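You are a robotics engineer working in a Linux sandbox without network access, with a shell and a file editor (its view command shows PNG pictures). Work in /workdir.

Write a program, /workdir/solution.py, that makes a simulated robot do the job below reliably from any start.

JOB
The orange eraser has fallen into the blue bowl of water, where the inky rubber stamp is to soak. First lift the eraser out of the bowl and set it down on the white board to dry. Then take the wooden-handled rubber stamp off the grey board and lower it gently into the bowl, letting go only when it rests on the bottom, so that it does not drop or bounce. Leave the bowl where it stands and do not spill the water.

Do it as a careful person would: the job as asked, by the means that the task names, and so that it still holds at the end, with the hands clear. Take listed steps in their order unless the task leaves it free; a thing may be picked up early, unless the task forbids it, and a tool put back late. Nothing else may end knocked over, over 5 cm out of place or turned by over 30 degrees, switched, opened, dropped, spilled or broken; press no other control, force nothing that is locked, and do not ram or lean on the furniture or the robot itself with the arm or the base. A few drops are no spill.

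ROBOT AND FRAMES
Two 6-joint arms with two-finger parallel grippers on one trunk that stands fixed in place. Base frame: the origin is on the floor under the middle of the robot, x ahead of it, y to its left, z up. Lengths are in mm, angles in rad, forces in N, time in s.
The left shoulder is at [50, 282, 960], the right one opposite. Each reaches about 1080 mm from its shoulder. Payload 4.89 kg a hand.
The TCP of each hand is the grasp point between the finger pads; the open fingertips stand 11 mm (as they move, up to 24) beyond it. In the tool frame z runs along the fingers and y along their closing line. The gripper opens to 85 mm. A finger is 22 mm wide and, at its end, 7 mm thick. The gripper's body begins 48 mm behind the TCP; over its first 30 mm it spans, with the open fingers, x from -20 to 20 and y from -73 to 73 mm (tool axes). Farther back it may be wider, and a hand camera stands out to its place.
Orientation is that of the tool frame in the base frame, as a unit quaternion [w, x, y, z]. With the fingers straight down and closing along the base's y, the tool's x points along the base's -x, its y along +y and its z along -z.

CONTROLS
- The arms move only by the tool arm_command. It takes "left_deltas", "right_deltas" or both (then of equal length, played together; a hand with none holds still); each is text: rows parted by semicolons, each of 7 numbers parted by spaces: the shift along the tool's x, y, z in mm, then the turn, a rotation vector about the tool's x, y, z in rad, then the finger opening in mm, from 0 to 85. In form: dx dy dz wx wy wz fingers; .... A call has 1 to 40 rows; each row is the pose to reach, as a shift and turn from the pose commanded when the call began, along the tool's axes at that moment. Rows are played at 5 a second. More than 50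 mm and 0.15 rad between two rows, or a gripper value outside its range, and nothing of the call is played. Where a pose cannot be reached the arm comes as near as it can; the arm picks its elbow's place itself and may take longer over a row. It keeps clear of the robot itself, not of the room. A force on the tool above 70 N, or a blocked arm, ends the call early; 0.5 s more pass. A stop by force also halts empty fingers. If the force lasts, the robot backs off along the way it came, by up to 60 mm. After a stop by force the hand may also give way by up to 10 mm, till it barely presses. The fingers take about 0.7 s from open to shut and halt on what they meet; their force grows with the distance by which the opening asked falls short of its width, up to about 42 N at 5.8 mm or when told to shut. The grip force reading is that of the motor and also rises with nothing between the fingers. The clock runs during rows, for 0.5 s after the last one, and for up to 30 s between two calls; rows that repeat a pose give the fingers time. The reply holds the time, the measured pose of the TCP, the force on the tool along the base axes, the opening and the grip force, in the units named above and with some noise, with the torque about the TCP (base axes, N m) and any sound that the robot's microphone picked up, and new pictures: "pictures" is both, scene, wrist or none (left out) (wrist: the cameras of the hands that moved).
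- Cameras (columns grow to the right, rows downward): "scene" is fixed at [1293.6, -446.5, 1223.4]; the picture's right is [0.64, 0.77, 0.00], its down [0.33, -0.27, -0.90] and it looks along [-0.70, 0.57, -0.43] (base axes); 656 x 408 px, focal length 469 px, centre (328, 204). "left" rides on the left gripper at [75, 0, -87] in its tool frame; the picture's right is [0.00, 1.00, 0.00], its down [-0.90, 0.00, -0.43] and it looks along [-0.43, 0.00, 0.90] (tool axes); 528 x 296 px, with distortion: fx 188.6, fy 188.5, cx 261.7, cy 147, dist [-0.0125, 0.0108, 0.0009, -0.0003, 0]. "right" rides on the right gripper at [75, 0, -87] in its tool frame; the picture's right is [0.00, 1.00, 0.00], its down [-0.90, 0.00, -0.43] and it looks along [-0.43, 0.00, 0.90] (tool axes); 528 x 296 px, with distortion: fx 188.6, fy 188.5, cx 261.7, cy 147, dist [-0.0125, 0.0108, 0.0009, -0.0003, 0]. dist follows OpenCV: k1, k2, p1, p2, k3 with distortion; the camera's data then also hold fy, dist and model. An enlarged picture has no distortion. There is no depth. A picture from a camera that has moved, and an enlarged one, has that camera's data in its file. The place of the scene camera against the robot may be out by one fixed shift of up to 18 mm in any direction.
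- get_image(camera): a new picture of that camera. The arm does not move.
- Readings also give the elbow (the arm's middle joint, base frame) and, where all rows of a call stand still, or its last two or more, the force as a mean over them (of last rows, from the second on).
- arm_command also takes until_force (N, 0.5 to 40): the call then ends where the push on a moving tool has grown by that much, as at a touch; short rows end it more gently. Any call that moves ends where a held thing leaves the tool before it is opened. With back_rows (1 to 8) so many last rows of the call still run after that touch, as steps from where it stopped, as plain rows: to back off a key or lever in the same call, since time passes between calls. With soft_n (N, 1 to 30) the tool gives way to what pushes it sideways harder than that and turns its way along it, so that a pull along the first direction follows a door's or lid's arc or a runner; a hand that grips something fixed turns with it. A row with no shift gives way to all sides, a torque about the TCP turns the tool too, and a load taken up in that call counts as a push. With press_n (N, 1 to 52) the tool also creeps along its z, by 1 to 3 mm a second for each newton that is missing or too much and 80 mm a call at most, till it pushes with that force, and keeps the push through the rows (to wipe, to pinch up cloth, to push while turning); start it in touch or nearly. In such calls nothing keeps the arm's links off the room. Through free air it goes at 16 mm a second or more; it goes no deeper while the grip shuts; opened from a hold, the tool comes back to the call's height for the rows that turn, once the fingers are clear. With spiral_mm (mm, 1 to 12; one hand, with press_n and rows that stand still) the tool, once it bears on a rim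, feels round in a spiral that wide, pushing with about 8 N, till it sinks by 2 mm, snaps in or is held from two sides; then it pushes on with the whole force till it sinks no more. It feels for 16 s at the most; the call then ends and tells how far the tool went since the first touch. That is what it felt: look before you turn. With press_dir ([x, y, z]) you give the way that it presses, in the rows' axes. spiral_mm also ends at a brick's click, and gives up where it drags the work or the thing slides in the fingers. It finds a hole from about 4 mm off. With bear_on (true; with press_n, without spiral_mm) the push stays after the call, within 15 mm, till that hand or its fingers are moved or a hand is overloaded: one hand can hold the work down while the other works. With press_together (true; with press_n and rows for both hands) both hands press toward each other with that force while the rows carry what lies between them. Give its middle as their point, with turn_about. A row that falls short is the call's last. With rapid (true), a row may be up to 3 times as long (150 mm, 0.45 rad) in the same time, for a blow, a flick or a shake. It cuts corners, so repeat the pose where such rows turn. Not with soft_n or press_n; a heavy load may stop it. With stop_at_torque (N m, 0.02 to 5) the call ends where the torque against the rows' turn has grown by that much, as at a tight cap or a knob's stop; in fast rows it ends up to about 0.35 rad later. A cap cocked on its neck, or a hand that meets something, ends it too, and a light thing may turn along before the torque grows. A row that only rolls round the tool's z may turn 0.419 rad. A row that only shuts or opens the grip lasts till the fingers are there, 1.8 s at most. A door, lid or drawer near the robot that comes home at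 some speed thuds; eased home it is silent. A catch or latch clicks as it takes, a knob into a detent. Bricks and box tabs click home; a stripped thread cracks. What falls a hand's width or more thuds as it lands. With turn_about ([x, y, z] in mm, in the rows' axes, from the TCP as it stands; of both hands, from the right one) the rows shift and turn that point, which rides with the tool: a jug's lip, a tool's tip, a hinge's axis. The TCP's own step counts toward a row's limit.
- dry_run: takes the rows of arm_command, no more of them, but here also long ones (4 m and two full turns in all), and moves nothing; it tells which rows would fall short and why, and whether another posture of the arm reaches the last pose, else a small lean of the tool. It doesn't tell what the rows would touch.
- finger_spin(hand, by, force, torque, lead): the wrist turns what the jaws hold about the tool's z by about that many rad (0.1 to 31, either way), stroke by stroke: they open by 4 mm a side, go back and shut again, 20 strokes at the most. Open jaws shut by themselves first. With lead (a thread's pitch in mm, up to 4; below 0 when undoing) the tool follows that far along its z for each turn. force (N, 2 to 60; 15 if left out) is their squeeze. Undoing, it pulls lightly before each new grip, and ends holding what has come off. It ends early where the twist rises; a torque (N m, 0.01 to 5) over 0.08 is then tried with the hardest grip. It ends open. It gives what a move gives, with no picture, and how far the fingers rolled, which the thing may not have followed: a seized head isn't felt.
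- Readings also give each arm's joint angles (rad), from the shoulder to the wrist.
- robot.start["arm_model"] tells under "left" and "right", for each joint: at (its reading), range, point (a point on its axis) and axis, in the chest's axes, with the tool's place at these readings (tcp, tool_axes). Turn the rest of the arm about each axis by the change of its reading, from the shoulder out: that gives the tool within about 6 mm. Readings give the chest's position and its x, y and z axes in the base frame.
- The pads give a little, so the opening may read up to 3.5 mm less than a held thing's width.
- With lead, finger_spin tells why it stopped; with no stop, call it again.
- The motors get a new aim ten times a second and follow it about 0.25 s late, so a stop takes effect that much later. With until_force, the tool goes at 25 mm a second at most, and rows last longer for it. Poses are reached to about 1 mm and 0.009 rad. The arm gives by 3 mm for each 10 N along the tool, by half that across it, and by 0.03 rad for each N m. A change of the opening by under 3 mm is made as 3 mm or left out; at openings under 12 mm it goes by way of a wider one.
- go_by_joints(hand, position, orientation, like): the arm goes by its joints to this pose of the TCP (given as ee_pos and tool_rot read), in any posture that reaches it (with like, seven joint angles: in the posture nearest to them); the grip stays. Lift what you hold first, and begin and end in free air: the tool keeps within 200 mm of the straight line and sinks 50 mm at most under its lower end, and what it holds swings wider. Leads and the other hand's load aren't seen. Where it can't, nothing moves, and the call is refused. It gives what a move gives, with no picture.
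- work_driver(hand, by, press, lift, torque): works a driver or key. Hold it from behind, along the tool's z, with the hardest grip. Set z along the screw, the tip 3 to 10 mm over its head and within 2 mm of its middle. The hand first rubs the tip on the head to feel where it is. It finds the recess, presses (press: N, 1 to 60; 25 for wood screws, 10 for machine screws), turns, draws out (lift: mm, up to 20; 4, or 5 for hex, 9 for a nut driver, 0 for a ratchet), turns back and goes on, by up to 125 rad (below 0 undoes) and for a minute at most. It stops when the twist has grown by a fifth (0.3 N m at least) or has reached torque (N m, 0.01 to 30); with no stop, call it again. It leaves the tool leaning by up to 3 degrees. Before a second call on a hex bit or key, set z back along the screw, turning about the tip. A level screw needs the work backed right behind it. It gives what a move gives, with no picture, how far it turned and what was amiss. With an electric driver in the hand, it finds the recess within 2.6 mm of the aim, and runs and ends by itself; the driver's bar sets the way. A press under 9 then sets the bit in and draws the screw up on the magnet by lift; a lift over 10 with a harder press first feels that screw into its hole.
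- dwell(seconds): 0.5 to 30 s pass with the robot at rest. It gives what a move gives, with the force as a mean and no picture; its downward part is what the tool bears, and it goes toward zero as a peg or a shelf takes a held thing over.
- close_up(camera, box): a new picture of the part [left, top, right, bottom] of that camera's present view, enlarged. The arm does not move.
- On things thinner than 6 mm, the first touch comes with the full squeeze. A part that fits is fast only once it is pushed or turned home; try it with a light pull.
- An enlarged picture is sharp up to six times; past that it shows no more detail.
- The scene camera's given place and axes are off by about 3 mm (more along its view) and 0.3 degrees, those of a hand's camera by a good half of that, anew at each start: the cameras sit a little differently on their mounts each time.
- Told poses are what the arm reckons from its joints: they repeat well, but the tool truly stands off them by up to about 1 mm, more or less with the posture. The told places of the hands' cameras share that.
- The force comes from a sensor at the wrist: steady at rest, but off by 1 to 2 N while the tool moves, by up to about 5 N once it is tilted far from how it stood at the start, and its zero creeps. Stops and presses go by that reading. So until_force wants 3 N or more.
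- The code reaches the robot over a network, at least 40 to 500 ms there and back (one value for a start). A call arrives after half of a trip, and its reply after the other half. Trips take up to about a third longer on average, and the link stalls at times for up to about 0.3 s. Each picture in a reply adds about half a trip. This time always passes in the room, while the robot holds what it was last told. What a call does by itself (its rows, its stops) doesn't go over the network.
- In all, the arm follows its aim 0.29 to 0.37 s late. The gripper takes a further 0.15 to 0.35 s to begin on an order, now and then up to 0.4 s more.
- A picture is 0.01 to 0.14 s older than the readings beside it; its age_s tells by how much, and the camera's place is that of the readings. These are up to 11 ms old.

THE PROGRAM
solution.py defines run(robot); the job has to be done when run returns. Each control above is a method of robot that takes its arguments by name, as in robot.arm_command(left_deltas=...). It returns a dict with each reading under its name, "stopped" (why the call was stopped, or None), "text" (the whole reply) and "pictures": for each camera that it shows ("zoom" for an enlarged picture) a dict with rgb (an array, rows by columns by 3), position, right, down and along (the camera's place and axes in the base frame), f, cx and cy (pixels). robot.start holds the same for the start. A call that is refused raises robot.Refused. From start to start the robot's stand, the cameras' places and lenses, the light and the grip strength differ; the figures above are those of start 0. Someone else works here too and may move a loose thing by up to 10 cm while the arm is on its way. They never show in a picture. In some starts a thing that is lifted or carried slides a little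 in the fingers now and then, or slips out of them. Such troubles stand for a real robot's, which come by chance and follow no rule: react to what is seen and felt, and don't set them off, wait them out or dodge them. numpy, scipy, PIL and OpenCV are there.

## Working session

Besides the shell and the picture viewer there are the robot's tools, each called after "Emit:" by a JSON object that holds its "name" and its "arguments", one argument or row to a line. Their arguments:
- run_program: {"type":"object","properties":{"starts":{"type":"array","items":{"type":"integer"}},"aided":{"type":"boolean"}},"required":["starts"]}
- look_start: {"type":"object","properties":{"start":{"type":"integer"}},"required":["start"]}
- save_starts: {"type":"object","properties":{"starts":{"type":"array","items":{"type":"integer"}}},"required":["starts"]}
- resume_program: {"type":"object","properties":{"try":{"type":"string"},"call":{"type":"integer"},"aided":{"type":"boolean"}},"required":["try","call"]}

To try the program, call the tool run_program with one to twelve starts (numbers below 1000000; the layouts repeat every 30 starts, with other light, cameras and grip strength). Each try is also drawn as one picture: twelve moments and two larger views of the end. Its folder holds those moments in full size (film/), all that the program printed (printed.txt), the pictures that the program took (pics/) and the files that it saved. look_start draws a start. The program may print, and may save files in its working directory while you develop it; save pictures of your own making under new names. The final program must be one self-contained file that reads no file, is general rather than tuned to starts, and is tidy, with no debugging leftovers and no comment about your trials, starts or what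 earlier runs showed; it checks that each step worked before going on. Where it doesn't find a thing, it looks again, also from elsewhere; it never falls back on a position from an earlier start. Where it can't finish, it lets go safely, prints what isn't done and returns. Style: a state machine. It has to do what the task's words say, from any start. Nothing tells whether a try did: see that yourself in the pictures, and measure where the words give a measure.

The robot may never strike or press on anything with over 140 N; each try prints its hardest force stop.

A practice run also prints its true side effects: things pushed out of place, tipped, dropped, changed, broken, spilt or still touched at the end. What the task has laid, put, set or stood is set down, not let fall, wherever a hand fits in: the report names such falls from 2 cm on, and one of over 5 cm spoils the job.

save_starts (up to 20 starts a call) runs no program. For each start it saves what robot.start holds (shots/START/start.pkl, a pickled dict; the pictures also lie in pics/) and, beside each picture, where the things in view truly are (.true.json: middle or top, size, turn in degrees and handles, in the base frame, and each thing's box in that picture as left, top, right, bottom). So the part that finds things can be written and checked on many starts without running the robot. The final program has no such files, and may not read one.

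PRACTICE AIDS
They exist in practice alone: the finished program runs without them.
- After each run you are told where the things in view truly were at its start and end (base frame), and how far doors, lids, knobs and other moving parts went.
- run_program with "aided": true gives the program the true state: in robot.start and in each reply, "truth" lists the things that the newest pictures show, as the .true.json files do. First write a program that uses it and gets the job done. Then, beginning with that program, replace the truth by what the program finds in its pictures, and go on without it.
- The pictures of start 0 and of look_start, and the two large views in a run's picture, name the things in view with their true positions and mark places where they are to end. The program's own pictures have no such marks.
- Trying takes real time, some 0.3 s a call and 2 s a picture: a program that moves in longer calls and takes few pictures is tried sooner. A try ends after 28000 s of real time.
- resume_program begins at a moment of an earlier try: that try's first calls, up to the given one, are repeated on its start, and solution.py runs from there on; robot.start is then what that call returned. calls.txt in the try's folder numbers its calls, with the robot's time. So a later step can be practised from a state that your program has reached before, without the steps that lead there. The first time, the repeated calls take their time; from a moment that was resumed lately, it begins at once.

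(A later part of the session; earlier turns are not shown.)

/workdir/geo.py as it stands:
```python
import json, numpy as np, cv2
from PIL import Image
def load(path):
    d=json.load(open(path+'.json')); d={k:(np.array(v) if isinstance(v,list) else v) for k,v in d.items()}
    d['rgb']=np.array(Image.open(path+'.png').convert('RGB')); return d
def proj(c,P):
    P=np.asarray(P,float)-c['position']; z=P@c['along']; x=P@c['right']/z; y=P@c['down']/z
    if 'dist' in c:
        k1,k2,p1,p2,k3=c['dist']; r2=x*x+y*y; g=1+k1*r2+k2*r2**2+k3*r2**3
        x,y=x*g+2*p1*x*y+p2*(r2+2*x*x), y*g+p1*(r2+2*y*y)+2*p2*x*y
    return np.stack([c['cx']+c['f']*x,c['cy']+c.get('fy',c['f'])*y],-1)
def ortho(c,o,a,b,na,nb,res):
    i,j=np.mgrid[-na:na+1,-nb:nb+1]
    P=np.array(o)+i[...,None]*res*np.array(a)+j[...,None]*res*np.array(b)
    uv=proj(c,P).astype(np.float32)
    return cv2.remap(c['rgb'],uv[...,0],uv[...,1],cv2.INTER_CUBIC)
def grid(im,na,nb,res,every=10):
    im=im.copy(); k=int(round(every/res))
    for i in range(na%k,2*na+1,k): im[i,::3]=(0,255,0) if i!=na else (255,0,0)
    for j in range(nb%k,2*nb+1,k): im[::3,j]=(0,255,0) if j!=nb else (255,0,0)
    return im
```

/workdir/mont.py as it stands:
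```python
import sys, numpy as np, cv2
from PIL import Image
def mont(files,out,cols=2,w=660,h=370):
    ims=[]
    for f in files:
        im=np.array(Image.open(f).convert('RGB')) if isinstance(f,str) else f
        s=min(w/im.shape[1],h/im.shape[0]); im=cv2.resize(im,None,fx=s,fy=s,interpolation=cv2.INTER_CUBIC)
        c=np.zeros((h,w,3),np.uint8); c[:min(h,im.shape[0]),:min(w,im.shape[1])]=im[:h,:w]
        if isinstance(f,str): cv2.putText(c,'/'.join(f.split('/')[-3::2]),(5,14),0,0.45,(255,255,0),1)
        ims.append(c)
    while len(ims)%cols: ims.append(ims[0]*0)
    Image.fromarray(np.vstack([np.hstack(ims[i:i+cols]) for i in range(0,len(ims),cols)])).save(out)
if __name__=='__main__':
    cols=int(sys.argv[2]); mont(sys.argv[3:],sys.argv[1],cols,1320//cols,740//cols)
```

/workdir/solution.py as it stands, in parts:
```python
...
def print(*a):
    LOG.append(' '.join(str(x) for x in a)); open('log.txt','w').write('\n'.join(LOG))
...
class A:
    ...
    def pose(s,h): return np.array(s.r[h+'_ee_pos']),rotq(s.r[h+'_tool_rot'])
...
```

```bash
cd /workdir; cp solution.py aided_v1.py; cat > vision.py <<'E'
import itertools
from collections import namedtuple

import cv2
import numpy as np
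from scipy.optimize import least_squares
from scipy.spatial.transform import Rotation

UP = np.array([0.0, 0.0, 1.0])


class Pose(namedtuple("Pose", "pos rot")):
    """A rigid frame: its origin and its axes (the columns of rot)."""

    def apply(self, points):
        return np.asarray(points) @ self.rot.T + self.pos

    def inverse(self):
        return Pose(-self.rot.T @ self.pos, self.rot.T)

    def then(self, local):
        return Pose(self.apply(local.pos), self.rot @ local.rot)

    def shifted(self, shift):
        return Pose(self.pos + shift, self.rot)


def turn(vector):
    return Rotation.from_rotvec(vector).as_matrix()


def unit(vector):
    return vector / np.linalg.norm(vector)


def ramp(value, low, high):
    return np.clip((value - low) / (high - low), 0, 1)


def corners(low, high):
    return np.array(list(itertools.product(*zip(low, high))), float)


def rings(profile, count):
    """Points on a surface of revolution given as (radius, height) pairs."""
    angles = np.arange(count) * 2 * np.pi / count
    return np.array([[r * np.cos(a), r * np.sin(a), z] for r, z in profile for a in angles])


BOARD_SIZE = np.array([125.0, 85.0])
BOARD_THICKNESS = 2.0
RIM_RADIUS = 73.5
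BOWL_HEIGHT = 68.0
BOWL_FLOOR = 8.0

SLEEVE = [corners((-19, -11.3, -6), (19, 11.3, 6))]
STAMP = [corners((-30.5, -15.5, -60), (30.5, 15.5, -46)),
         rings([(8.5, -46), (7.3, -30)], 10),
         rings([(7.3, -30), (14, -9), (15.7, 0), (14, 7), (9, 11.5), (2, 13)], 14)]


def fingertip(opening):
    """How far the fingertips stand beyond the TCP."""
    return np.sqrt(57.0 ** 2 - (opening / 2 - 5.5) ** 2) - 32.4


def hand_boxes(opening):
    """The hand as boxes (low corner, high corner) in the tool frame."""
    inner, tip = opening / 2, fingertip(opening)
    finger = [((-11, inner, tip - 15), (11, inner + 8, tip)),
              ((-11, inner, tip - 40), (11, inner + 14, tip - 15)),
              ((-15, inner, tip - 58), (15, inner + 25, tip - 40)),
              ((-20, inner, -80), (20, 52 + opening / 4, tip - 58))]
    mirrored = [((x0, -y1, z0), (x1, -y0, z1)) for (x0, y0, z0), (x1, y1, z1) in finger]
    return finger + mirrored


class View:
    """A hand camera's picture, as layers that can be read at points of the room."""

    def __init__(self, picture, tool, opening):
        self.origin = np.asarray(picture["position"], float)
        self.axes = np.array([picture[name] for name in ("right", "down", "along")], float)
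        self.focal = np.array([picture["f"], picture.get("fy", picture["f"])])
        self.centre = np.array([picture["cx"], picture["cy"]])
        self.dist = picture.get("dist", np.zeros(5))
        rgb = cv2.GaussianBlur(picture["rgb"].astype(np.float32), (0, 0), 0.7) + 4
        self.seen = self.beside_hand(rgb.shape[:2], tool, opening)
        low = rgb.min(axis=2)
        cloth, white = np.percentile(low[self.seen > 0], [22, 97])
        warm, red = np.log(rgb[..., 0] / rgb[..., 2]), np.log(rgb[..., 0] / rgb[..., 1])
        neutral = (self.seen > 0) & (low > 2 * cloth) & (rgb.max(axis=2) < 254) & (abs(warm - 0.1) < 0.3)
        if neutral.any():
            warm, red = warm - np.median(warm[neutral]), red - np.median(red[neutral])
        lit = ramp(rgb[..., 0] / cloth, 0.9, 1.2)
        self.level = np.log(low / white)
        self.pale = ramp(low / cloth, 1.5, 2.1) * ramp(-abs(warm), -0.4, -0.25) * ramp(red, -0.22, -0.12)
        self.warm, self.red = warm * lit, red * lit

    def beside_hand(self, shape, tool, opening):
        """1 where the camera's own hand does not hide the room."""
        seen = np.ones(shape, np.uint8)
        for low, high in hand_boxes(opening) + [((-20, -40, -80), (20, 40, -58))]:
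            outline = cv2.convexHull(self.pixels(tool.apply(corners(low, high)), False).astype(np.int32))
            cv2.fillConvexPoly(seen, outline, 0)
        return cv2.erode(seen, np.ones((7, 7))).astype(np.float32)

    def pixels(self, points, distort=True):
        local = (points - self.origin) @ self.axes.T
        flat = np.clip(local[..., :2] / np.maximum(local[..., 2:], 1), -9, 9)
        if distort:
            k1, k2, p1, p2, k3 = self.dist
            x, y = flat[..., 0], flat[..., 1]
            r2 = np.minimum(x * x + y * y, 4)
            gain = 1 + r2 * (k1 + r2 * (k2 + r2 * k3))
            flat = np.stack([x * gain + 2 * p1 * x * y + p2 * (r2 + 2 * x * x),
                             y * gain + 2 * p2 * x * y + p1 * (r2 + 2 * y * y)], axis=-1)
        return flat * self.focal + self.centre

    def read(self, points, *layers):
        """The named layers at a 2D array of points; 0 outside the picture."""
        where = self.pixels(points).astype(np.float32)
        return [cv2.remap(getattr(self, name), where, None, cv2.INTER_LINEAR) for name in layers]


def plane(centre, reach, step, axes=np.eye(3)):
    """A square grid of points round centre, along the first two axes."""
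    ticks = np.arange(-round(reach / step), round(reach / step) + 1) * step
    return centre + ticks[:, None, None] * axes[0] + ticks[None, :, None] * axes[1]


def mean_under(kernel, values, seen, least):
    """Mean of the seen values under a sliding kernel; NaN where too little of it is seen."""
    kernel = (kernel / kernel.sum()).astype(np.float32)
    share = cv2.filter2D(seen, -1, kernel, borderType=cv2.BORDER_CONSTANT)
    total = cv2.filter2D(values * seen, -1, kernel, borderType=cv2.BORDER_CONSTANT)
    return np.where(share > least, total / np.maximum(share, least), np.nan)


def peak(score):
    score = np.nan_to_num(score, nan=-1)
    index = np.unravel_index(score.argmax(), score.shape)
    return score[index], index


def find_bowl(views, near, reach, heights):
    """The middle of the bowl's rim: a pale disc of the right size with a darker surround."""
    radius = np.linalg.norm(plane(np.zeros(3), 88, 4), axis=2) - RIM_RADIUS
    best, rim = 0.45, None
    for height in heights:
        grid = plane(np.array([near[0], near[1], height]), reach + 90, 4)
        scores = []
        for view in views:
            pale, seen = view.read(grid, "pale", "seen")
            scores.append(mean_under((radius > -14) & (radius < -3), pale, seen, 0.55)
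                          - mean_under((radius > 3) & (radius < 12), pale, seen, 0.5))
        score, index = peak(np.mean(scores, axis=0))
        if score > best:
            best, rim = score, grid[index]
    return None if rim is None else fit_rim(views, rim)


def fit_rim(views, rim):
    """Fit the rim's circle to the edges where the pale inside ends."""
    spokes = rings([(1, 0)], 120)
    for width in (14, 6, 3):
        radii = RIM_RADIUS + np.linspace(-width, width, 61)
        eyes, edges = [], []
        for view in views:
            points = rim + spokes[:, None] * radii[None, :, None]
            level, seen = view.read(points, "level", "seen")
            fall = -np.gradient(cv2.GaussianBlur(np.exp(level), (0, 0), 8 / width, sigmaY=0.1), axis=1)
            index = fall.argmax(axis=1)
            good = (seen.min(axis=1) > 0.9) & (np.ptp(level, axis=1) > 0.4) & (index > 1) & (index < 59)
            edges.append(points[good, index[good]])
            eyes.append(np.tile(view.origin, (good.sum(), 1)))
        eyes, edges = np.vstack(eyes), np.vstack(edges)
        if len(edges) < 45:
            return None

        def misfit(middle):
            hits = eyes + (edges - eyes) * ((middle[2] - eyes[:, 2]) / (edges[:, 2] - eyes[:, 2]))[:, None]
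            return np.linalg.norm(hits - middle, axis=1) - RIM_RADIUS

        rim = least_squares(misfit, rim, loss="cauchy", f_scale=width / 6).x
    return rim if (abs(misfit(rim)) < 1.5).sum() >= 40 else None


def find_board(view, near, reach):
    """The white board's top: a bright rectangle of the right size with a dark surround."""
    grid = plane(near, reach + 80, 2.5)
    pale, level, seen = view.read(grid, "pale", "level", "seen")
    white = pale * ramp(level, -0.55, -0.3)
    offsets = plane(np.zeros(3), 90, 2.5)
    best, board = 0.6, None
    for yaw in np.radians(np.arange(0, 180, 6)):
        rot = turn(yaw * UP)
        outside = (abs(offsets @ rot)[..., :2] - BOARD_SIZE / 2).max(axis=2)
        score, index = peak(mean_under((outside > -14) & (outside < -2), white, seen, 0.6)
                            - mean_under((outside > 2) & (outside < 9), pale, seen, 0.55))
        if score > best:
            best, board = score, Pose(grid[index], rot)
    return board


class Patch:
    """The warm-coloured pixels of a view round a point, in mm across the line of sight."""

    def __init__(self, view, centre, reach):
        self.origin = view.origin
        self.distance = np.linalg.norm(centre - view.origin)
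        sight = unit(centre - view.origin)
        across = unit(np.cross(view.axes[1], sight))
        self.axes = np.array([across, np.cross(sight, across), sight])
        warm, red, seen = view.read(plane(centre, reach, 0.75, self.axes), "warm", "red", "seen")
        mask = ramp(warm, 0.27, 0.37)
        mask, self.redness, seen = [cv2.GaussianBlur(layer, (0, 0), 1.7)[::3, ::3]
                                    for layer in (mask, mask * red / np.maximum(warm, 0.2), seen)]
        self.seen = seen > 0.8
        self.blobs = cv2.connectedComponents((mask > 0.5).astype(np.uint8))[1][self.seen]
        self.points = plane(np.zeros(3), reach, 0.75)[::3, ::3, :2][self.seen].astype(np.float32)
        self.mask, self.redness = mask[self.seen], self.redness[self.seen]

    def cover(self, shape, pose, blur=0.8):
        """How far the silhouette of a shape covers each point, from 0 to 1."""
        outside = np.full(len(self.points), 99.0, np.float32)
        for part in shape:
            local = (pose.apply(part) - self.origin) @ self.axes.T
            hull = cv2.convexHull((local[:, :2] * self.distance / local[:, 2:]).astype(np.float32))[:, 0]
            sides = np.roll(hull, -1, axis=0) - hull
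            normals = sides[:, ::-1] * np.float32([1, -1]) / (np.linalg.norm(sides, axis=1, keepdims=True) + 1e-6)
            beyond = normals @ self.points.T - (normals * hull).sum(axis=1, keepdims=True)
            outside = np.minimum(outside, beyond.max(axis=0))
        return 0.5 - 0.5 * np.tanh(outside / (2 * blur))

    def match(self, shape, pose):
        """Overlap of the silhouette with the blobs it meets, and how red they are within it."""
        cover = self.cover(shape, pose) > 0.5
        blobs = np.isin(self.blobs, self.blobs[cover]) & (self.blobs > 0)
        both = cover & blobs
        if both.sum() < 30:
            return 0.0, 0.0
        return both.sum() / (cover | blobs).sum(), np.median(self.redness[both] / self.mask[both])


def fit_shape(patches, shape, start, stiffness, blurs=(2.0, 0.8), steps=12):
    """Shift and turn a shape until its silhouettes match; stiffness ties each freedom to the start."""

    def posed(change):
        return Pose(start.pos + change[:3], turn(change[3:] / 30) @ start.rot)

    def misfit(change, blur):
        parts = [patch.cover(shape, posed(change), blur) - patch.mask for patch in patches]
        return np.concatenate(parts + [change * stiffness])

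    change = np.zeros(6)
    for blur in blurs:
        damping = 0.05
        now = misfit(change, blur)
        for _ in range(steps):
            slopes = np.array([misfit(change + nudge, blur) - now for nudge in 0.1 * np.eye(6)]) / 0.1
            step = -np.linalg.solve(slopes @ slopes.T + damping * np.eye(6), slopes @ now)
            trial = misfit(change + step, blur)
            if trial @ trial < now @ now:
                change, now = change + step, trial
            else:
                damping *= 8
            if abs(step).max() < 0.1 * blur:
                break
    return posed(change), now @ now
E
cat > t1.py <<'E'
from vision import *
from geo import load
import glob, time
from PIL import Image
B={0:(845,50),1:(795,-50),2:(895,0),3:(845,0),4:(845,-50)}
MOUNT=Pose(np.array([75,0,-87.]),np.array([[0,1,0],[-.9026,0,-.4305],[-.4305,0,.9026]]).T)
def view(f,op):
    c=load(f[:-4]); cam=Pose(c['position'],np.array([c['right'],c['down'],c['along']]).T)
    v=View(c,cam.then(MOUNT.inverse()),op); v.rgb=c['rgb']; return v
OP=[85,85,42,42,42,42,22,22,22,22,42,70,70,70,31,31,31,31,60,60,60]
def views(d):
    fs=[f for f in sorted(glob.glob(d+'/pics/*.png'))[3:] if 'scene' not in f]
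    return [view(f,o) for f,o in zip(fs,OP)]
DIRS=['runs/003_start2']+sorted(glob.glob('runs/004_*'))
if __name__=='__main__':
    np.set_printoptions(precision=1,suppress=True)
    for d in DIRS:
        s=int(d.split('start')[1]); b=np.array([*B[s%5],828.]); V=views(d); t=time.time()
        r=find_bowl(V[:2],[850,0],450,np.arange(660,960,15)); print(s,'survey',r-b,round(time.time()-t,2),end=' ')
        for i in (2,3,7,15,19,20):
            r=find_bowl([V[i]],b,130,[828]); print(None if r is None else r-b,end=' ')
        w=b+[0,-200,-66]; print(); t=time.time()
        for i,reach in ((0,450),(1,450),(8,130),(10,130),(2,130)):
            r=find_board(V[i],b*[1,1,0]+[1,1,762] if reach>200 else w+[1,1,0],reach); print('   ',None if r is None else (r.pos-w,round(np.degrees(np.arctan2(r.rot[1,0],r.rot[0,0])))),end=' ')
        print(round(time.time()-t,2))
    from mont import mont
    ims=[]
    for i in (0,3,7,13,15):
        v=V[i]; im=v.rgb.copy(); im[v.seen<.5]//=2; im[v.seen<.5,1]+=80
        ims+=[im,np.uint8(np.dstack([v.pale]*3)*255),np.uint8(np.dstack([ramp(v.warm,.27,.37),ramp(v.warm,0,1),ramp(v.warm,0,1)])*255)]
    mont(ims,'/tmp/a.png',3,440,247)
E
python3 t1.py
```

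```text
2 survey [-4.3  1.2  0.8] 0.99 [-0.7 -0.2  0.8] [-0.5  0.   1. ] [-0.5 -0.1  1.1] [-1.  -0.3 -0.1] [-1.1 -0.6 -0.6] [-2.6 -0.   0.1] 
    (array([-4.,  1.,  0.]), 90)     (array([-4.,  1.,  0.]), 90)     (array([-1.5, -1.5,  0. ]), 90)     (array([-1.5,  1. ,  0. ]), 90)     None 2.98
0 survey [-0.2 -0.8 -2.3] 0.9 [2.8 0.2 0.4] [2.5 0.5 0.4] [2.5 0.6 0.7] [-1.6  0.4 -0.1] [-1.5  0.5 -0.3] [-2.2  1.   0.5] 
    (array([ 1. , -1.5,  0. ]), 90)     (array([-1.5,  1. ,  0. ]), 90)     (array([ 3.5, -1.5,  0. ]), 90)     (array([3.5, 1. , 0. ]), 90)     None 2.85
1 survey [ 1.1 -3.3  0.1] 0.88 [ 1.   1.7 -0.6] [ 0.5  2.1 -0.8] [ 0.5  2.  -0.9] [-3.   0.8  5.7] [-3.   0.8  4.9] [-3.7  1.8  6.1] 
    (array([ 1. , -1.5,  0. ]), 90)     (array([-1.5, -6.5,  0. ]), 90)     (array([1., 1., 0.]), 90)     (array([1., 1., 0.]), 90)     None 2.85
3 survey [ 0.9  1.5 -0.7] 0.93 [-0.8  0.8 -1.9] [-1.   1.1 -2.2] [-0.8  1.2 -2.1] [1.  1.1 0.1] [ 0.9  1.2 -0.3] [0.1 1.7 0.5] 
    (array([1. , 3.5, 0. ]), 90)     (array([1., 1., 0.]), 90)     (array([-1.5,  1. ,  0. ]), 90)     (array([-1.5,  1. ,  0. ]), 90)     None 2.86
4 survey [-0.7 -0.6  2.3] 0.92 [-1.   2.  -2.3] [-1.6  2.6 -1.6] [-1.3  2.5 -1.9] [-0.7 -0.7  2.9] [-0.9 -0.4  2.6] [-1.7  0.   3.5] 
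    (array([1., 1., 0.]), 90)     (array([ 1., -4.,  0.]), 90)     (array([-1.5,  1. ,  0. ]), 90)     (array([-1.5,  1. ,  0. ]), 90)     None 2.89
5 survey [ 0.4 -1.5 -1.4] 0.87 [ 3.  -0.9  0.3] [ 3.2 -0.6  0.3] [ 3.  -0.8  0.4] [-0.5  0.3  1.5] [-0.5 -0.1  1.1] [-1.1  0.5  2. ] 
    (array([ 1. , -1.5,  0. ]), 90)     (array([1., 1., 0.]), 90)     (array([ 3.5, -1.5,  0. ]), 90)     (array([ 3.5, -1.5,  0. ]), 90)     None 2.73
6 survey [ 0.5 -0.1 -2.2] 0.88 [ 1.3 -1.7  0.3] [ 1.1 -1.1 -0.3] [ 1.2 -1.3  0.2] [ 0.8  1.7 -0.1] [ 0.4  1.5 -0.6] [-0.4  2.3  0.1] 
    (array([ 1. , -1.5,  0. ]), 90)     (array([-1.5,  3.5,  0. ]), 90)     (array([ 1. , -1.5,  0. ]), 90)     (array([ 1. , -1.5,  0. ]), 90)     None 2.95
7 survey [-3.4 -1.   4.2] 0.95 [-0.7  0.5  3. ] [-0.1  1.   2.4] [-0.3  1.   2.6] [-3.2 -0.6  1.6] [-3.1 -0.6  1.2] [-5.2 -0.3  3.2] 
    (array([1., 1., 0.]), 90)     (array([-4. , -6.5,  0. ]), 90)     (array([-1.5,  1. ,  0. ]), 90)     (array([1., 1., 0.]), 90)     None 2.99
8 survey [-0.2 -2.3 -1. ] 0.95 [ 1.5 -1.9 -2. ] [ 1.6 -1.4 -1.3] [ 1.4 -1.6 -0.8] [ 2.1 -1.   1.3] [ 1.8 -0.7  0.6] [ 1.1 -0.3  2. ] 
    (array([-1.5, -1.5,  0. ]), 90)     (array([ 3.5, -1.5,  0. ]), 90)     (array([ 1., -4.,  0.]), 90)     (array([ 1. , -1.5,  0. ]), 90)     None 3.02
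```

View /tmp/a.png

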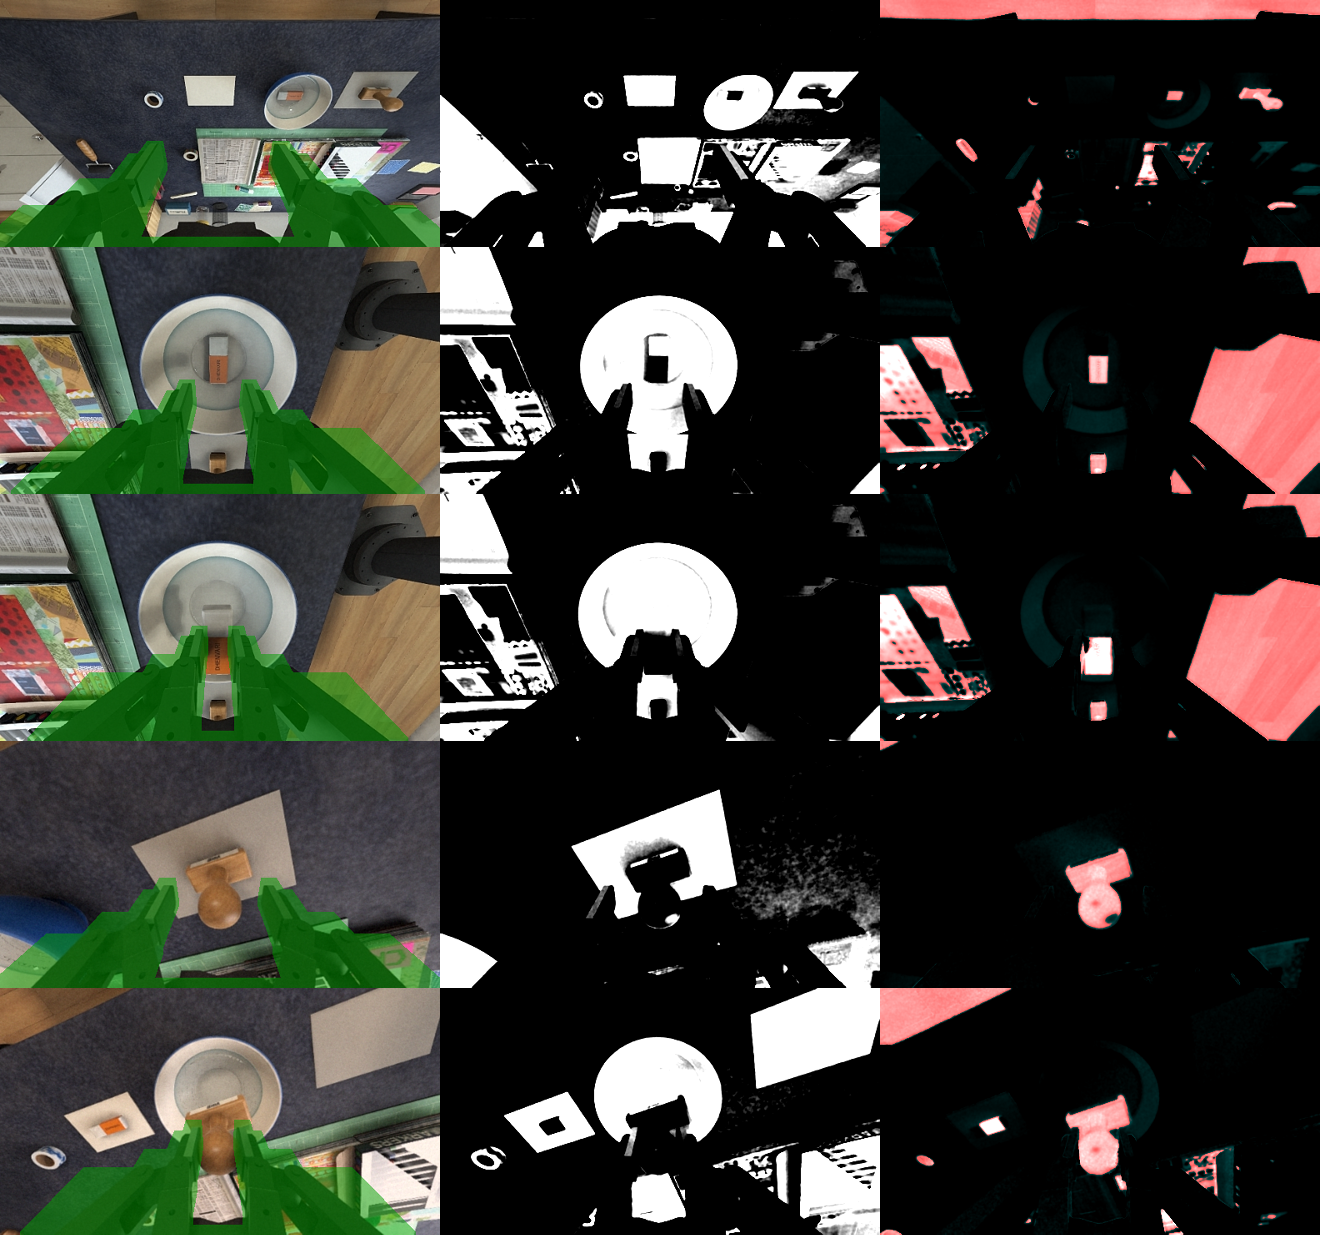

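```bash
cd /workdir; cat > t2.py <<'E'
from t1 import *
from mont import mont
np.set_printoptions(precision=1,suppress=True)
REST=np.array([0,0,5,5,5,0.]); HELD=np.array([.1,.1,.3,.1,.1,.05])
def draw(v,shape,pose,half=60,centre=None):
    k=5; c=v.pixels(pose.pos if centre is None else centre); 
    M=np.array([[k,0,-k*(c[0]-half)],[0,k,-k*(c[1]-half)]])
    im=cv2.warpAffine(v.rgb,M,(2*half*k,2*half*k),flags=cv2.INTER_CUBIC)
    for part in shape:
        uv=(v.pixels(pose.apply(part))-c+half)*k
        cv2.polylines(im,[cv2.convexHull(uv.astype(np.int32))],True,(0,255,0),1)
    return im
def ang(p): return np.degrees(Rotation.from_matrix(p.rot).as_euler('ZYX'))
if __name__=='__main__':
  ims=[]
  for d in DIRS:
    s=int(d.split('start')[1]); b=np.array([*B[s%5],828.]); V=views(d)
    print(s,'eraser',end=' ')
    for i in (2,3,5):
        rb=find_bowl([V[min(i,3)]],b,130,[828]); e=rb+[0,11,-54]
        P=Patch(V[i],e,45); t=time.time()
        p,c=fit_shape([P],SLEEVE,Pose(e+[3,3,0],turn(1.3*UP)),REST)
        print(p.pos-e,round(ang(p)[0]),np.round(P.match(SLEEVE,p),2).tolist(),end=' | ')
        if s==1: ims.append(draw(V[i],SLEEVE,p,40))
    print(round(time.time()-t,2)); print('  stamp',end=' ')
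    rb=find_bowl([V[15]],b,130,[828])
    for i in (1,11,12,13,15,17,19):
        e=rb+([0,220,-1] if i<14 else {15:[0,0,84],17:[0,0,28],19:[0,0,5]}[i])
        P=Patch(V[i],e-[0,0,25],65); t=time.time()
        p,c=fit_shape([P],STAMP,Pose(e+[3,3,0],turn(1.3*UP)),REST if i<14 or i==19 else HELD)
        print(p.pos-e,*([p.apply([0,0,-65])-e+[0,0,65]] if i in (15,17) else []),np.round(P.match(STAMP,p),2).tolist(),end=' | ')
        if s in(1,) and i>1: ims.append(draw(V[i],STAMP,p,60,e-[0,0,25]))
    print(round(time.time()-t,2))
  mont(ims,'/tmp/a.png',3,440,440)
E
python3 t2.py
```

```text
2 eraser [ 1.   4.8 -0. ] 91 [0.86, 0.58] | [ 0.4  5.3 -0. ] 90 [0.85, 0.59] | [ 1.1 19.7 -0. ] 89 [0.77, 0.69] | 0.01
  stamp [-3.4 -2.  -0.1] [0.71, 0.46] | [-1.3 -0.1 -0. ] [0.85, 0.43] | [-0.8  0.4 -0.1] [0.83, 0.42] | [-0.2 -0.1 -0.1] [0.77, 0.43] | [-1.8  1.7 -4.6] [ 7.8 -1.8 -3.8] [0.92, 0.43] | [-0.6  1.8 -4.4] [ 8.7 -2.2 -3.6] [0.94, 0.43] | [ 2.4  1.  -0.1] [0.75, 0.47] | 0.02
0 eraser [ 1.7  4.8 -0. ] 89 [0.88, 0.6] | [ 0.4  4.5 -0. ] 90 [0.85, 0.59] | [ 0.7 13.2 -0. ] 88 [0.82, 0.69] | 0.0
  stamp [-0.2 -2.2 -0. ] [0.79, 0.44] | [-0.   0.3 -0. ] [0.85, 0.42] | [-0.5  0.7 -0.1] [0.87, 0.41] | [-0.3  0.6 -0.1] [0.82, 0.42] | [-6.7 -0.7 -2.5] [ 3.2 -1.  -1.7] [0.96, 0.42] | [-4.5  0.4 -1.7] [ 4.6 -0.6 -1.1] [0.98, 0.42] | [ 2.2  0.4 -0.1] [0.69, 0.43] | 0.02
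1 eraser [ 1.4  4.8 -0. ] 89 [0.87, 0.59] | [ 0.2  4.2 -0. ] 90 [0.87, 0.6] | [-0.1 10.7 -0. ] 87 [0.73, 0.69] | 0.01
  stamp [-2.5 -1.9 -0. ] [0.85, 0.42] | [-1.6  0.4 -0. ] [0.82, 0.41] | [-1.   0.8 -0.1] [0.84, 0.41] | [-0.9  0.9 -0.1] [0.81, 0.41] | [-2.8  2.6 -1.8] [ 6.4 -1.9 -1. ] [0.97, 0.41] | [-3.4  1.9 -1.9] [ 5.4 -2.  -1.2] [0.97, 0.41] | [ 1.9 -0.3 -0.1] [0.72, 0.43] | 0.02
3 eraser [ 1.   4.4 -0. ] 91 [0.85, 0.59] | [ 0.2  3.6 -0. ] 90 [0.86, 0.6] | [-0.2 10.5 -0. ] 87 [0.83, 0.7] | 0.0
  stamp [ 0.2 -1.2 -0. ] [0.81, 0.43] | [-0.4  0.3 -0. ] [0.86, 0.41] | [-0.9  0.7 -0.1] [0.85, 0.41] | [-0.8  0.9 -0.1] [0.81, 0.42] | [-5.4  0.8 -1.8] [ 4.4 -2.4 -0.9] [0.97, 0.42] | [-3.6  0.9 -1.9] [ 6.1 -1.8 -1.1] [0.98, 0.42] | [ 2.3 -0.8 -0.1] [0.73, 0.44] | 0.02
4 eraser [ 1.  4. -0.] 90 [0.83, 0.59] | [ 0.3  3.5 -0. ] 90 [0.88, 0.59] | [-0. 10. -0.] 88 [0.86, 0.7] | 0.0
  stamp [ 1.  -0.5 -0. ] [0.81, 0.43] | [ 0.1  0.4 -0. ] [0.83, 0.42] | [-0.3  1.  -0.1] [0.84, 0.42] | [-0.4  0.6 -0.1] [0.79, 0.43] | [-3.2  1.3 -2.8] [ 6.7 -1.4 -2. ] [0.94, 0.43] | [-2.9  1.2 -3.1] [ 6.8 -1.3 -2.3] [0.94, 0.43] | [ 3.4  0.  -0.1] [0.68, 0.44] | 0.01
5 eraser [ 1.3  4.5 -0. ] 90 [0.83, 0.59] | [ 0.3  4.5 -0. ] 90 [0.86, 0.59] | [ 0.4 13.4 -0. ] 87 [0.78, 0.69] | 0.0
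  stamp [-0. -2. -0.] [0.79, 0.45] | [-0.2  0.1 -0. ] [0.86, 0.41] | [-0.4  0.5 -0.1] [0.85, 0.41] | [-0.3  0.6 -0.1] [0.79, 0.42] | [-6.   0.4 -2.5] [ 4.1 -0.8 -1.7] [0.96, 0.42] | [-3.9 -0.  -2. ] [ 5.7 -1.2 -1.2] [0.96, 0.42] | [ 2.4 -0.1 -0.1] [0.67, 0.43] | 0.02
6 eraser [ 1.   4.3 -0. ] 91 [0.84, 0.59] | [ 0.3  3.6 -0. ] 89 [0.86, 0.6] | [-0.3 10.6 -0. ] 87 [0.79, 0.69] | 0.0
  stamp [-1.6 -1.1 -0. ] [0.84, 0.42] | [-1.6 -0.1 -0. ] [0.85, 0.41] | [-1.2  0.3 -0.1] [0.85, 0.41] | [-1.1  0.3 -0.1] [0.81, 0.41] | [-5.   2.3 -1.8] [ 3.7 -2.3 -1. ] [0.97, 0.42] | [-3.8  1.6 -1.3] [ 5.1 -2.9 -0.5] [0.98, 0.41] | [ 0.8 -0.5 -0.1] [0.7, 0.43] | 0.02
7 eraser [ 1.2  5.4 -0. ] 90 [0.86, 0.6] | [ 0.5  6.  -0. ] 90 [0.82, 0.6] | [ 0.9 17.7 -0. ] 89 [0.78, 0.69] | 0.0
  stamp [-2.  -3.7 -0.1] [0.71, 0.46] | [-0.1 -0.3 -0. ] [0.85, 0.43] | [-0.2  0.8 -0.1] [0.82, 0.42] | [-0.   0.6 -0.2] [0.75, 0.43] | [-0.3  0.2 -4.5] [ 9.  -3.  -3.7] [0.92, 0.42] | [-1.  -0.  -4.6] [ 8.8 -3.  -3.8] [0.93, 0.43] | [ 4.  -0.3 -0.1] [0.64, 0.43] | 0.02
8 eraser [ 1.  4. -0.] 91 [0.84, 0.59] | [ 0.2  3.2 -0. ] 90 [0.9, 0.59] | [-0.3 11.9 -0. ] 84 [0.58, 0.69] | 0.0
  stamp [ 0.4 -1.2 -0. ] [0.82, 0.44] | [-0.7 -0.  -0. ] [0.86, 0.42] | [-0.6  1.  -0.1] [0.86, 0.41] | [-0.9  1.1 -0.1] [0.8, 0.41] | [-3.8  1.7 -1.6] [ 6.1 -0.8 -0.8] [0.98, 0.42] | [-4.   1.6 -1.6] [ 5.  -1.  -0.9] [0.97, 0.42] | [ 1.9  0.5 -0.1] [0.74, 0.45] | 0.02
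```

View /tmp/a.png

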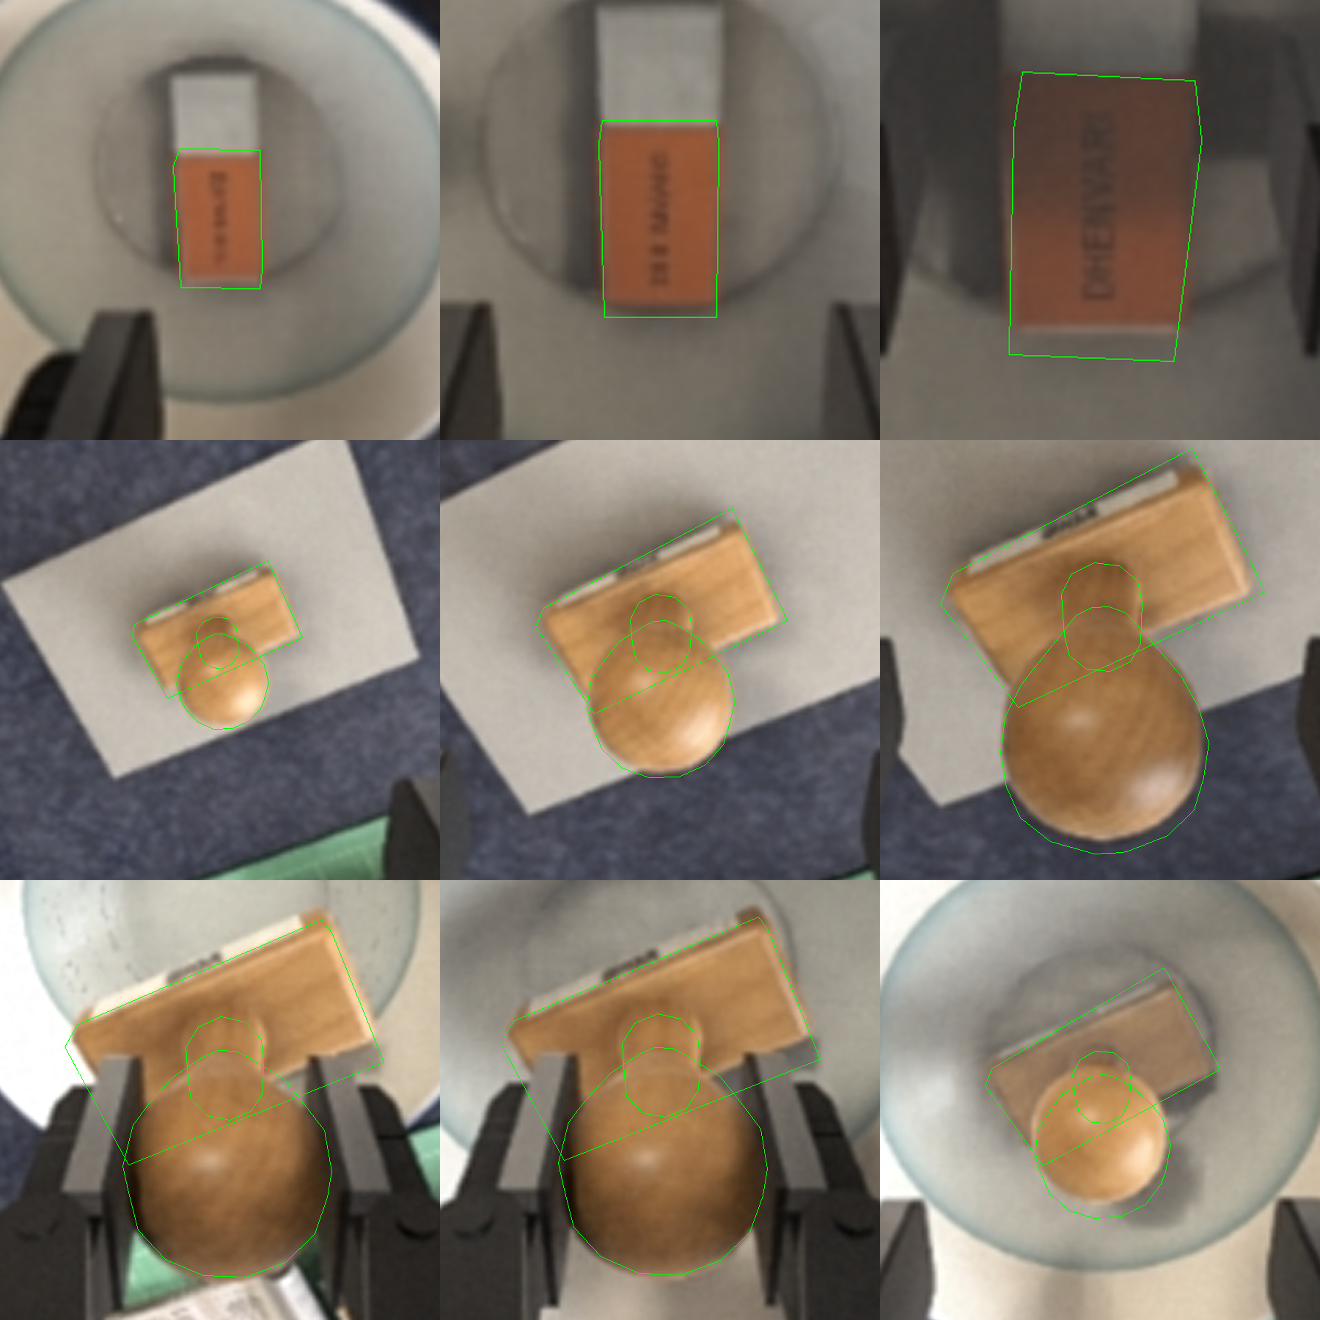

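```bash
cd /workdir; python3 - <<'E'
s=open('vision.py').read()
a=s.index("SLEEVE = ["); b=s.index("def fingertip")
s=s[:a]+'''# parts: convex, warm-coloured pieces; blanks: (outward normal, corners) of faces on them that are not.
Shape = namedtuple("Shape", "parts blanks")
SLEEVE = Shape([corners((-19.5, -11.3, -6.2), (19.5, 11.3, 6.2))],
               [((end, 0, 0), corners((19.5 * end, -11.3, -6.2), (19.5 * end, 11.3, 6.2))) for end in (-1, 1)])
def make_stamp(q):
    L,W,z0,z1,r0,rn,zn,r1,za,r2,zb,r3,zc,ll,l0,l1=q
    return Shape([corners((-L, -W, z0), (L, W, z1)),
         rings([(r0, z1), (rn, zn)], 10),
         rings([(rn, zn), (r1, za), (r2, zb), (r3, zc), (5, 12)], 14)],
         [((0, 1, 0), corners((-ll, W, l0), (ll, W, l1)))])
Q=[30.5,15.5,-60,-46,8.5,7.3,-30,14,-9,15.7,0,13,7,25,-59,-49]
STAMP=make_stamp(Q)


'''+s[b:]
a=s.index("    def cover(self"); b=s.index("    def match(self")
s=s[:a]+'''    def outside(self, points):
        """Signed distance of the patch's points from the outline of a convex body."""
        local = (points - self.origin) @ self.axes.T
        hull = cv2.convexHull((local[:, :2] * self.distance / local[:, 2:]).astype(np.float32))[:, 0]
        sides = np.roll(hull, -1, axis=0) - hull
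        normals = sides[:, ::-1] * np.float32([1, -1]) / (np.linalg.norm(sides, axis=1, keepdims=True) + 1e-6)
        return (normals @ self.points.T - (normals * hull).sum(axis=1, keepdims=True)).max(axis=0)

    def cover(self, shape, pose, blur=0.8):
        """How far the coloured silhouette of a shape covers each point, from 0 to 1."""
        outside = np.min([self.outside(pose.apply(part)) for part in shape.parts], axis=0)
        cover = 0.5 - 0.5 * np.tanh(outside / (2 * blur))
        for normal, face in shape.blanks:
            facing = (pose.rot @ normal) @ unit(self.origin - pose.apply(face[0]))
            if facing > 0.02:
                cover -= ramp(facing, 0.02, 0.2) * (0.5 - 0.5 * np.tanh(self.outside(pose.apply(face)) / (2 * blur)))
        return np.maximum(cover, 0)

'''+s[b:]
s=s.replace("ramp(warm, 0.27, 0.37)","ramp(warm, 0.2, 0.32)")
open('vision.py','w').write(s)
E
sed -i 's/for part in shape:/for part in shape.parts+[f for n,f in shape.blanks]:/' t2.py
cat > t3.py <<'E'
from t2 import *
import vision
data=[]
for d in DIRS:
    s=int(d.split('start')[1]); b=np.array([*B[s%5],828.]); V=views(d)
    rb=find_bowl([V[15]],b,130,[828])
    for i in (11,12,13,17):
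        e=rb+([0,220,-1] if i<14 else [0,0,28])
        data.append((Patch(V[i],e-[0,0,25],65),Pose(e,turn(np.pi/2*UP))))
    if s in (0,2):
      for i in (0,):
        e=np.array([*B[s%5],827.])+[0,220,0]
# side views of start 0
for n,off in (('009_zoom',[-1.6,.4,0]),('007_zoom',[-1.6,.4,0]),('011_right',[2.5,.5,.4]),('017_zoom',None)):
    v=view('runs/002_start0/pics/'+n+'.png',85)
    if n[:3]=='017': v.seen[:]=1
    e=np.array([845,270,827.])+(off or 0)
    P=Patch(v,e-[0,0,25],65); p=Pose(e,turn(np.pi/2*UP))
    if off is None: p=fit_shape([P],STAMP,p.shifted([7,8,5]),np.array([.05,.05,.05,9,9,9]))[0]; print(p.pos)
    data+= [(P,p)]*6
def res(q):
    sh=make_stamp(q)
    return np.concatenate([P.cover(sh,p)-P.mask for P,p in data]+[(q-np.array(Q))*0.5])
r=least_squares(res,Q,diff_step=0.01); print(np.round(r.x,1).tolist(),(res(np.array(Q))**2).sum(),r.cost*2)
E
python3 t3.py
```

```text
[849.3 284.9 827.4]
[30.6, 14.9, -60.9, -50.7, 9.7, 7.4, -30.2, 15.7, -8.4, 15.5, -1.4, 13.0, 4.0, 24.0, -60.1, -53.3] 2456.1327759837286 1507.4116753297033
```

```bash
cd /workdir; cat >> t3.py <<'E'
sh=make_stamp(r.x); ims=[]
v=view('runs/002_start0/pics/017_zoom.png',85); ims.append(draw(v,sh,data[-1][1],190,data[-1][1].pos-[0,0,25])[::2,::2].copy())
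for n,k in (('009_zoom',-24),('007_zoom',-18),('011_right',-12)):
    v=view('runs/002_start0/pics/'+n+'.png',85); ims.append(draw(v,sh,data[k][1],70,data[k][1].pos-[0,0,25]))
V=views(DIRS[0]); ims.append(draw(V[13],sh,data[2][1],60,data[2][1].pos-[0,0,25])); ims.append(draw(V[17],sh,data[3][1],60,data[3][1].pos-[0,0,25]))
mont(ims,'/tmp/a.png',3,440,440)
E
python3 t3.py
```

```text
[849.3 284.9 827.4]
[30.6, 14.9, -60.9, -50.7, 9.7, 7.4, -30.2, 15.7, -8.4, 15.5, -1.4, 13.0, 4.0, 24.0, -60.1, -53.3] 2456.1327759837286 1507.4116753297033
```

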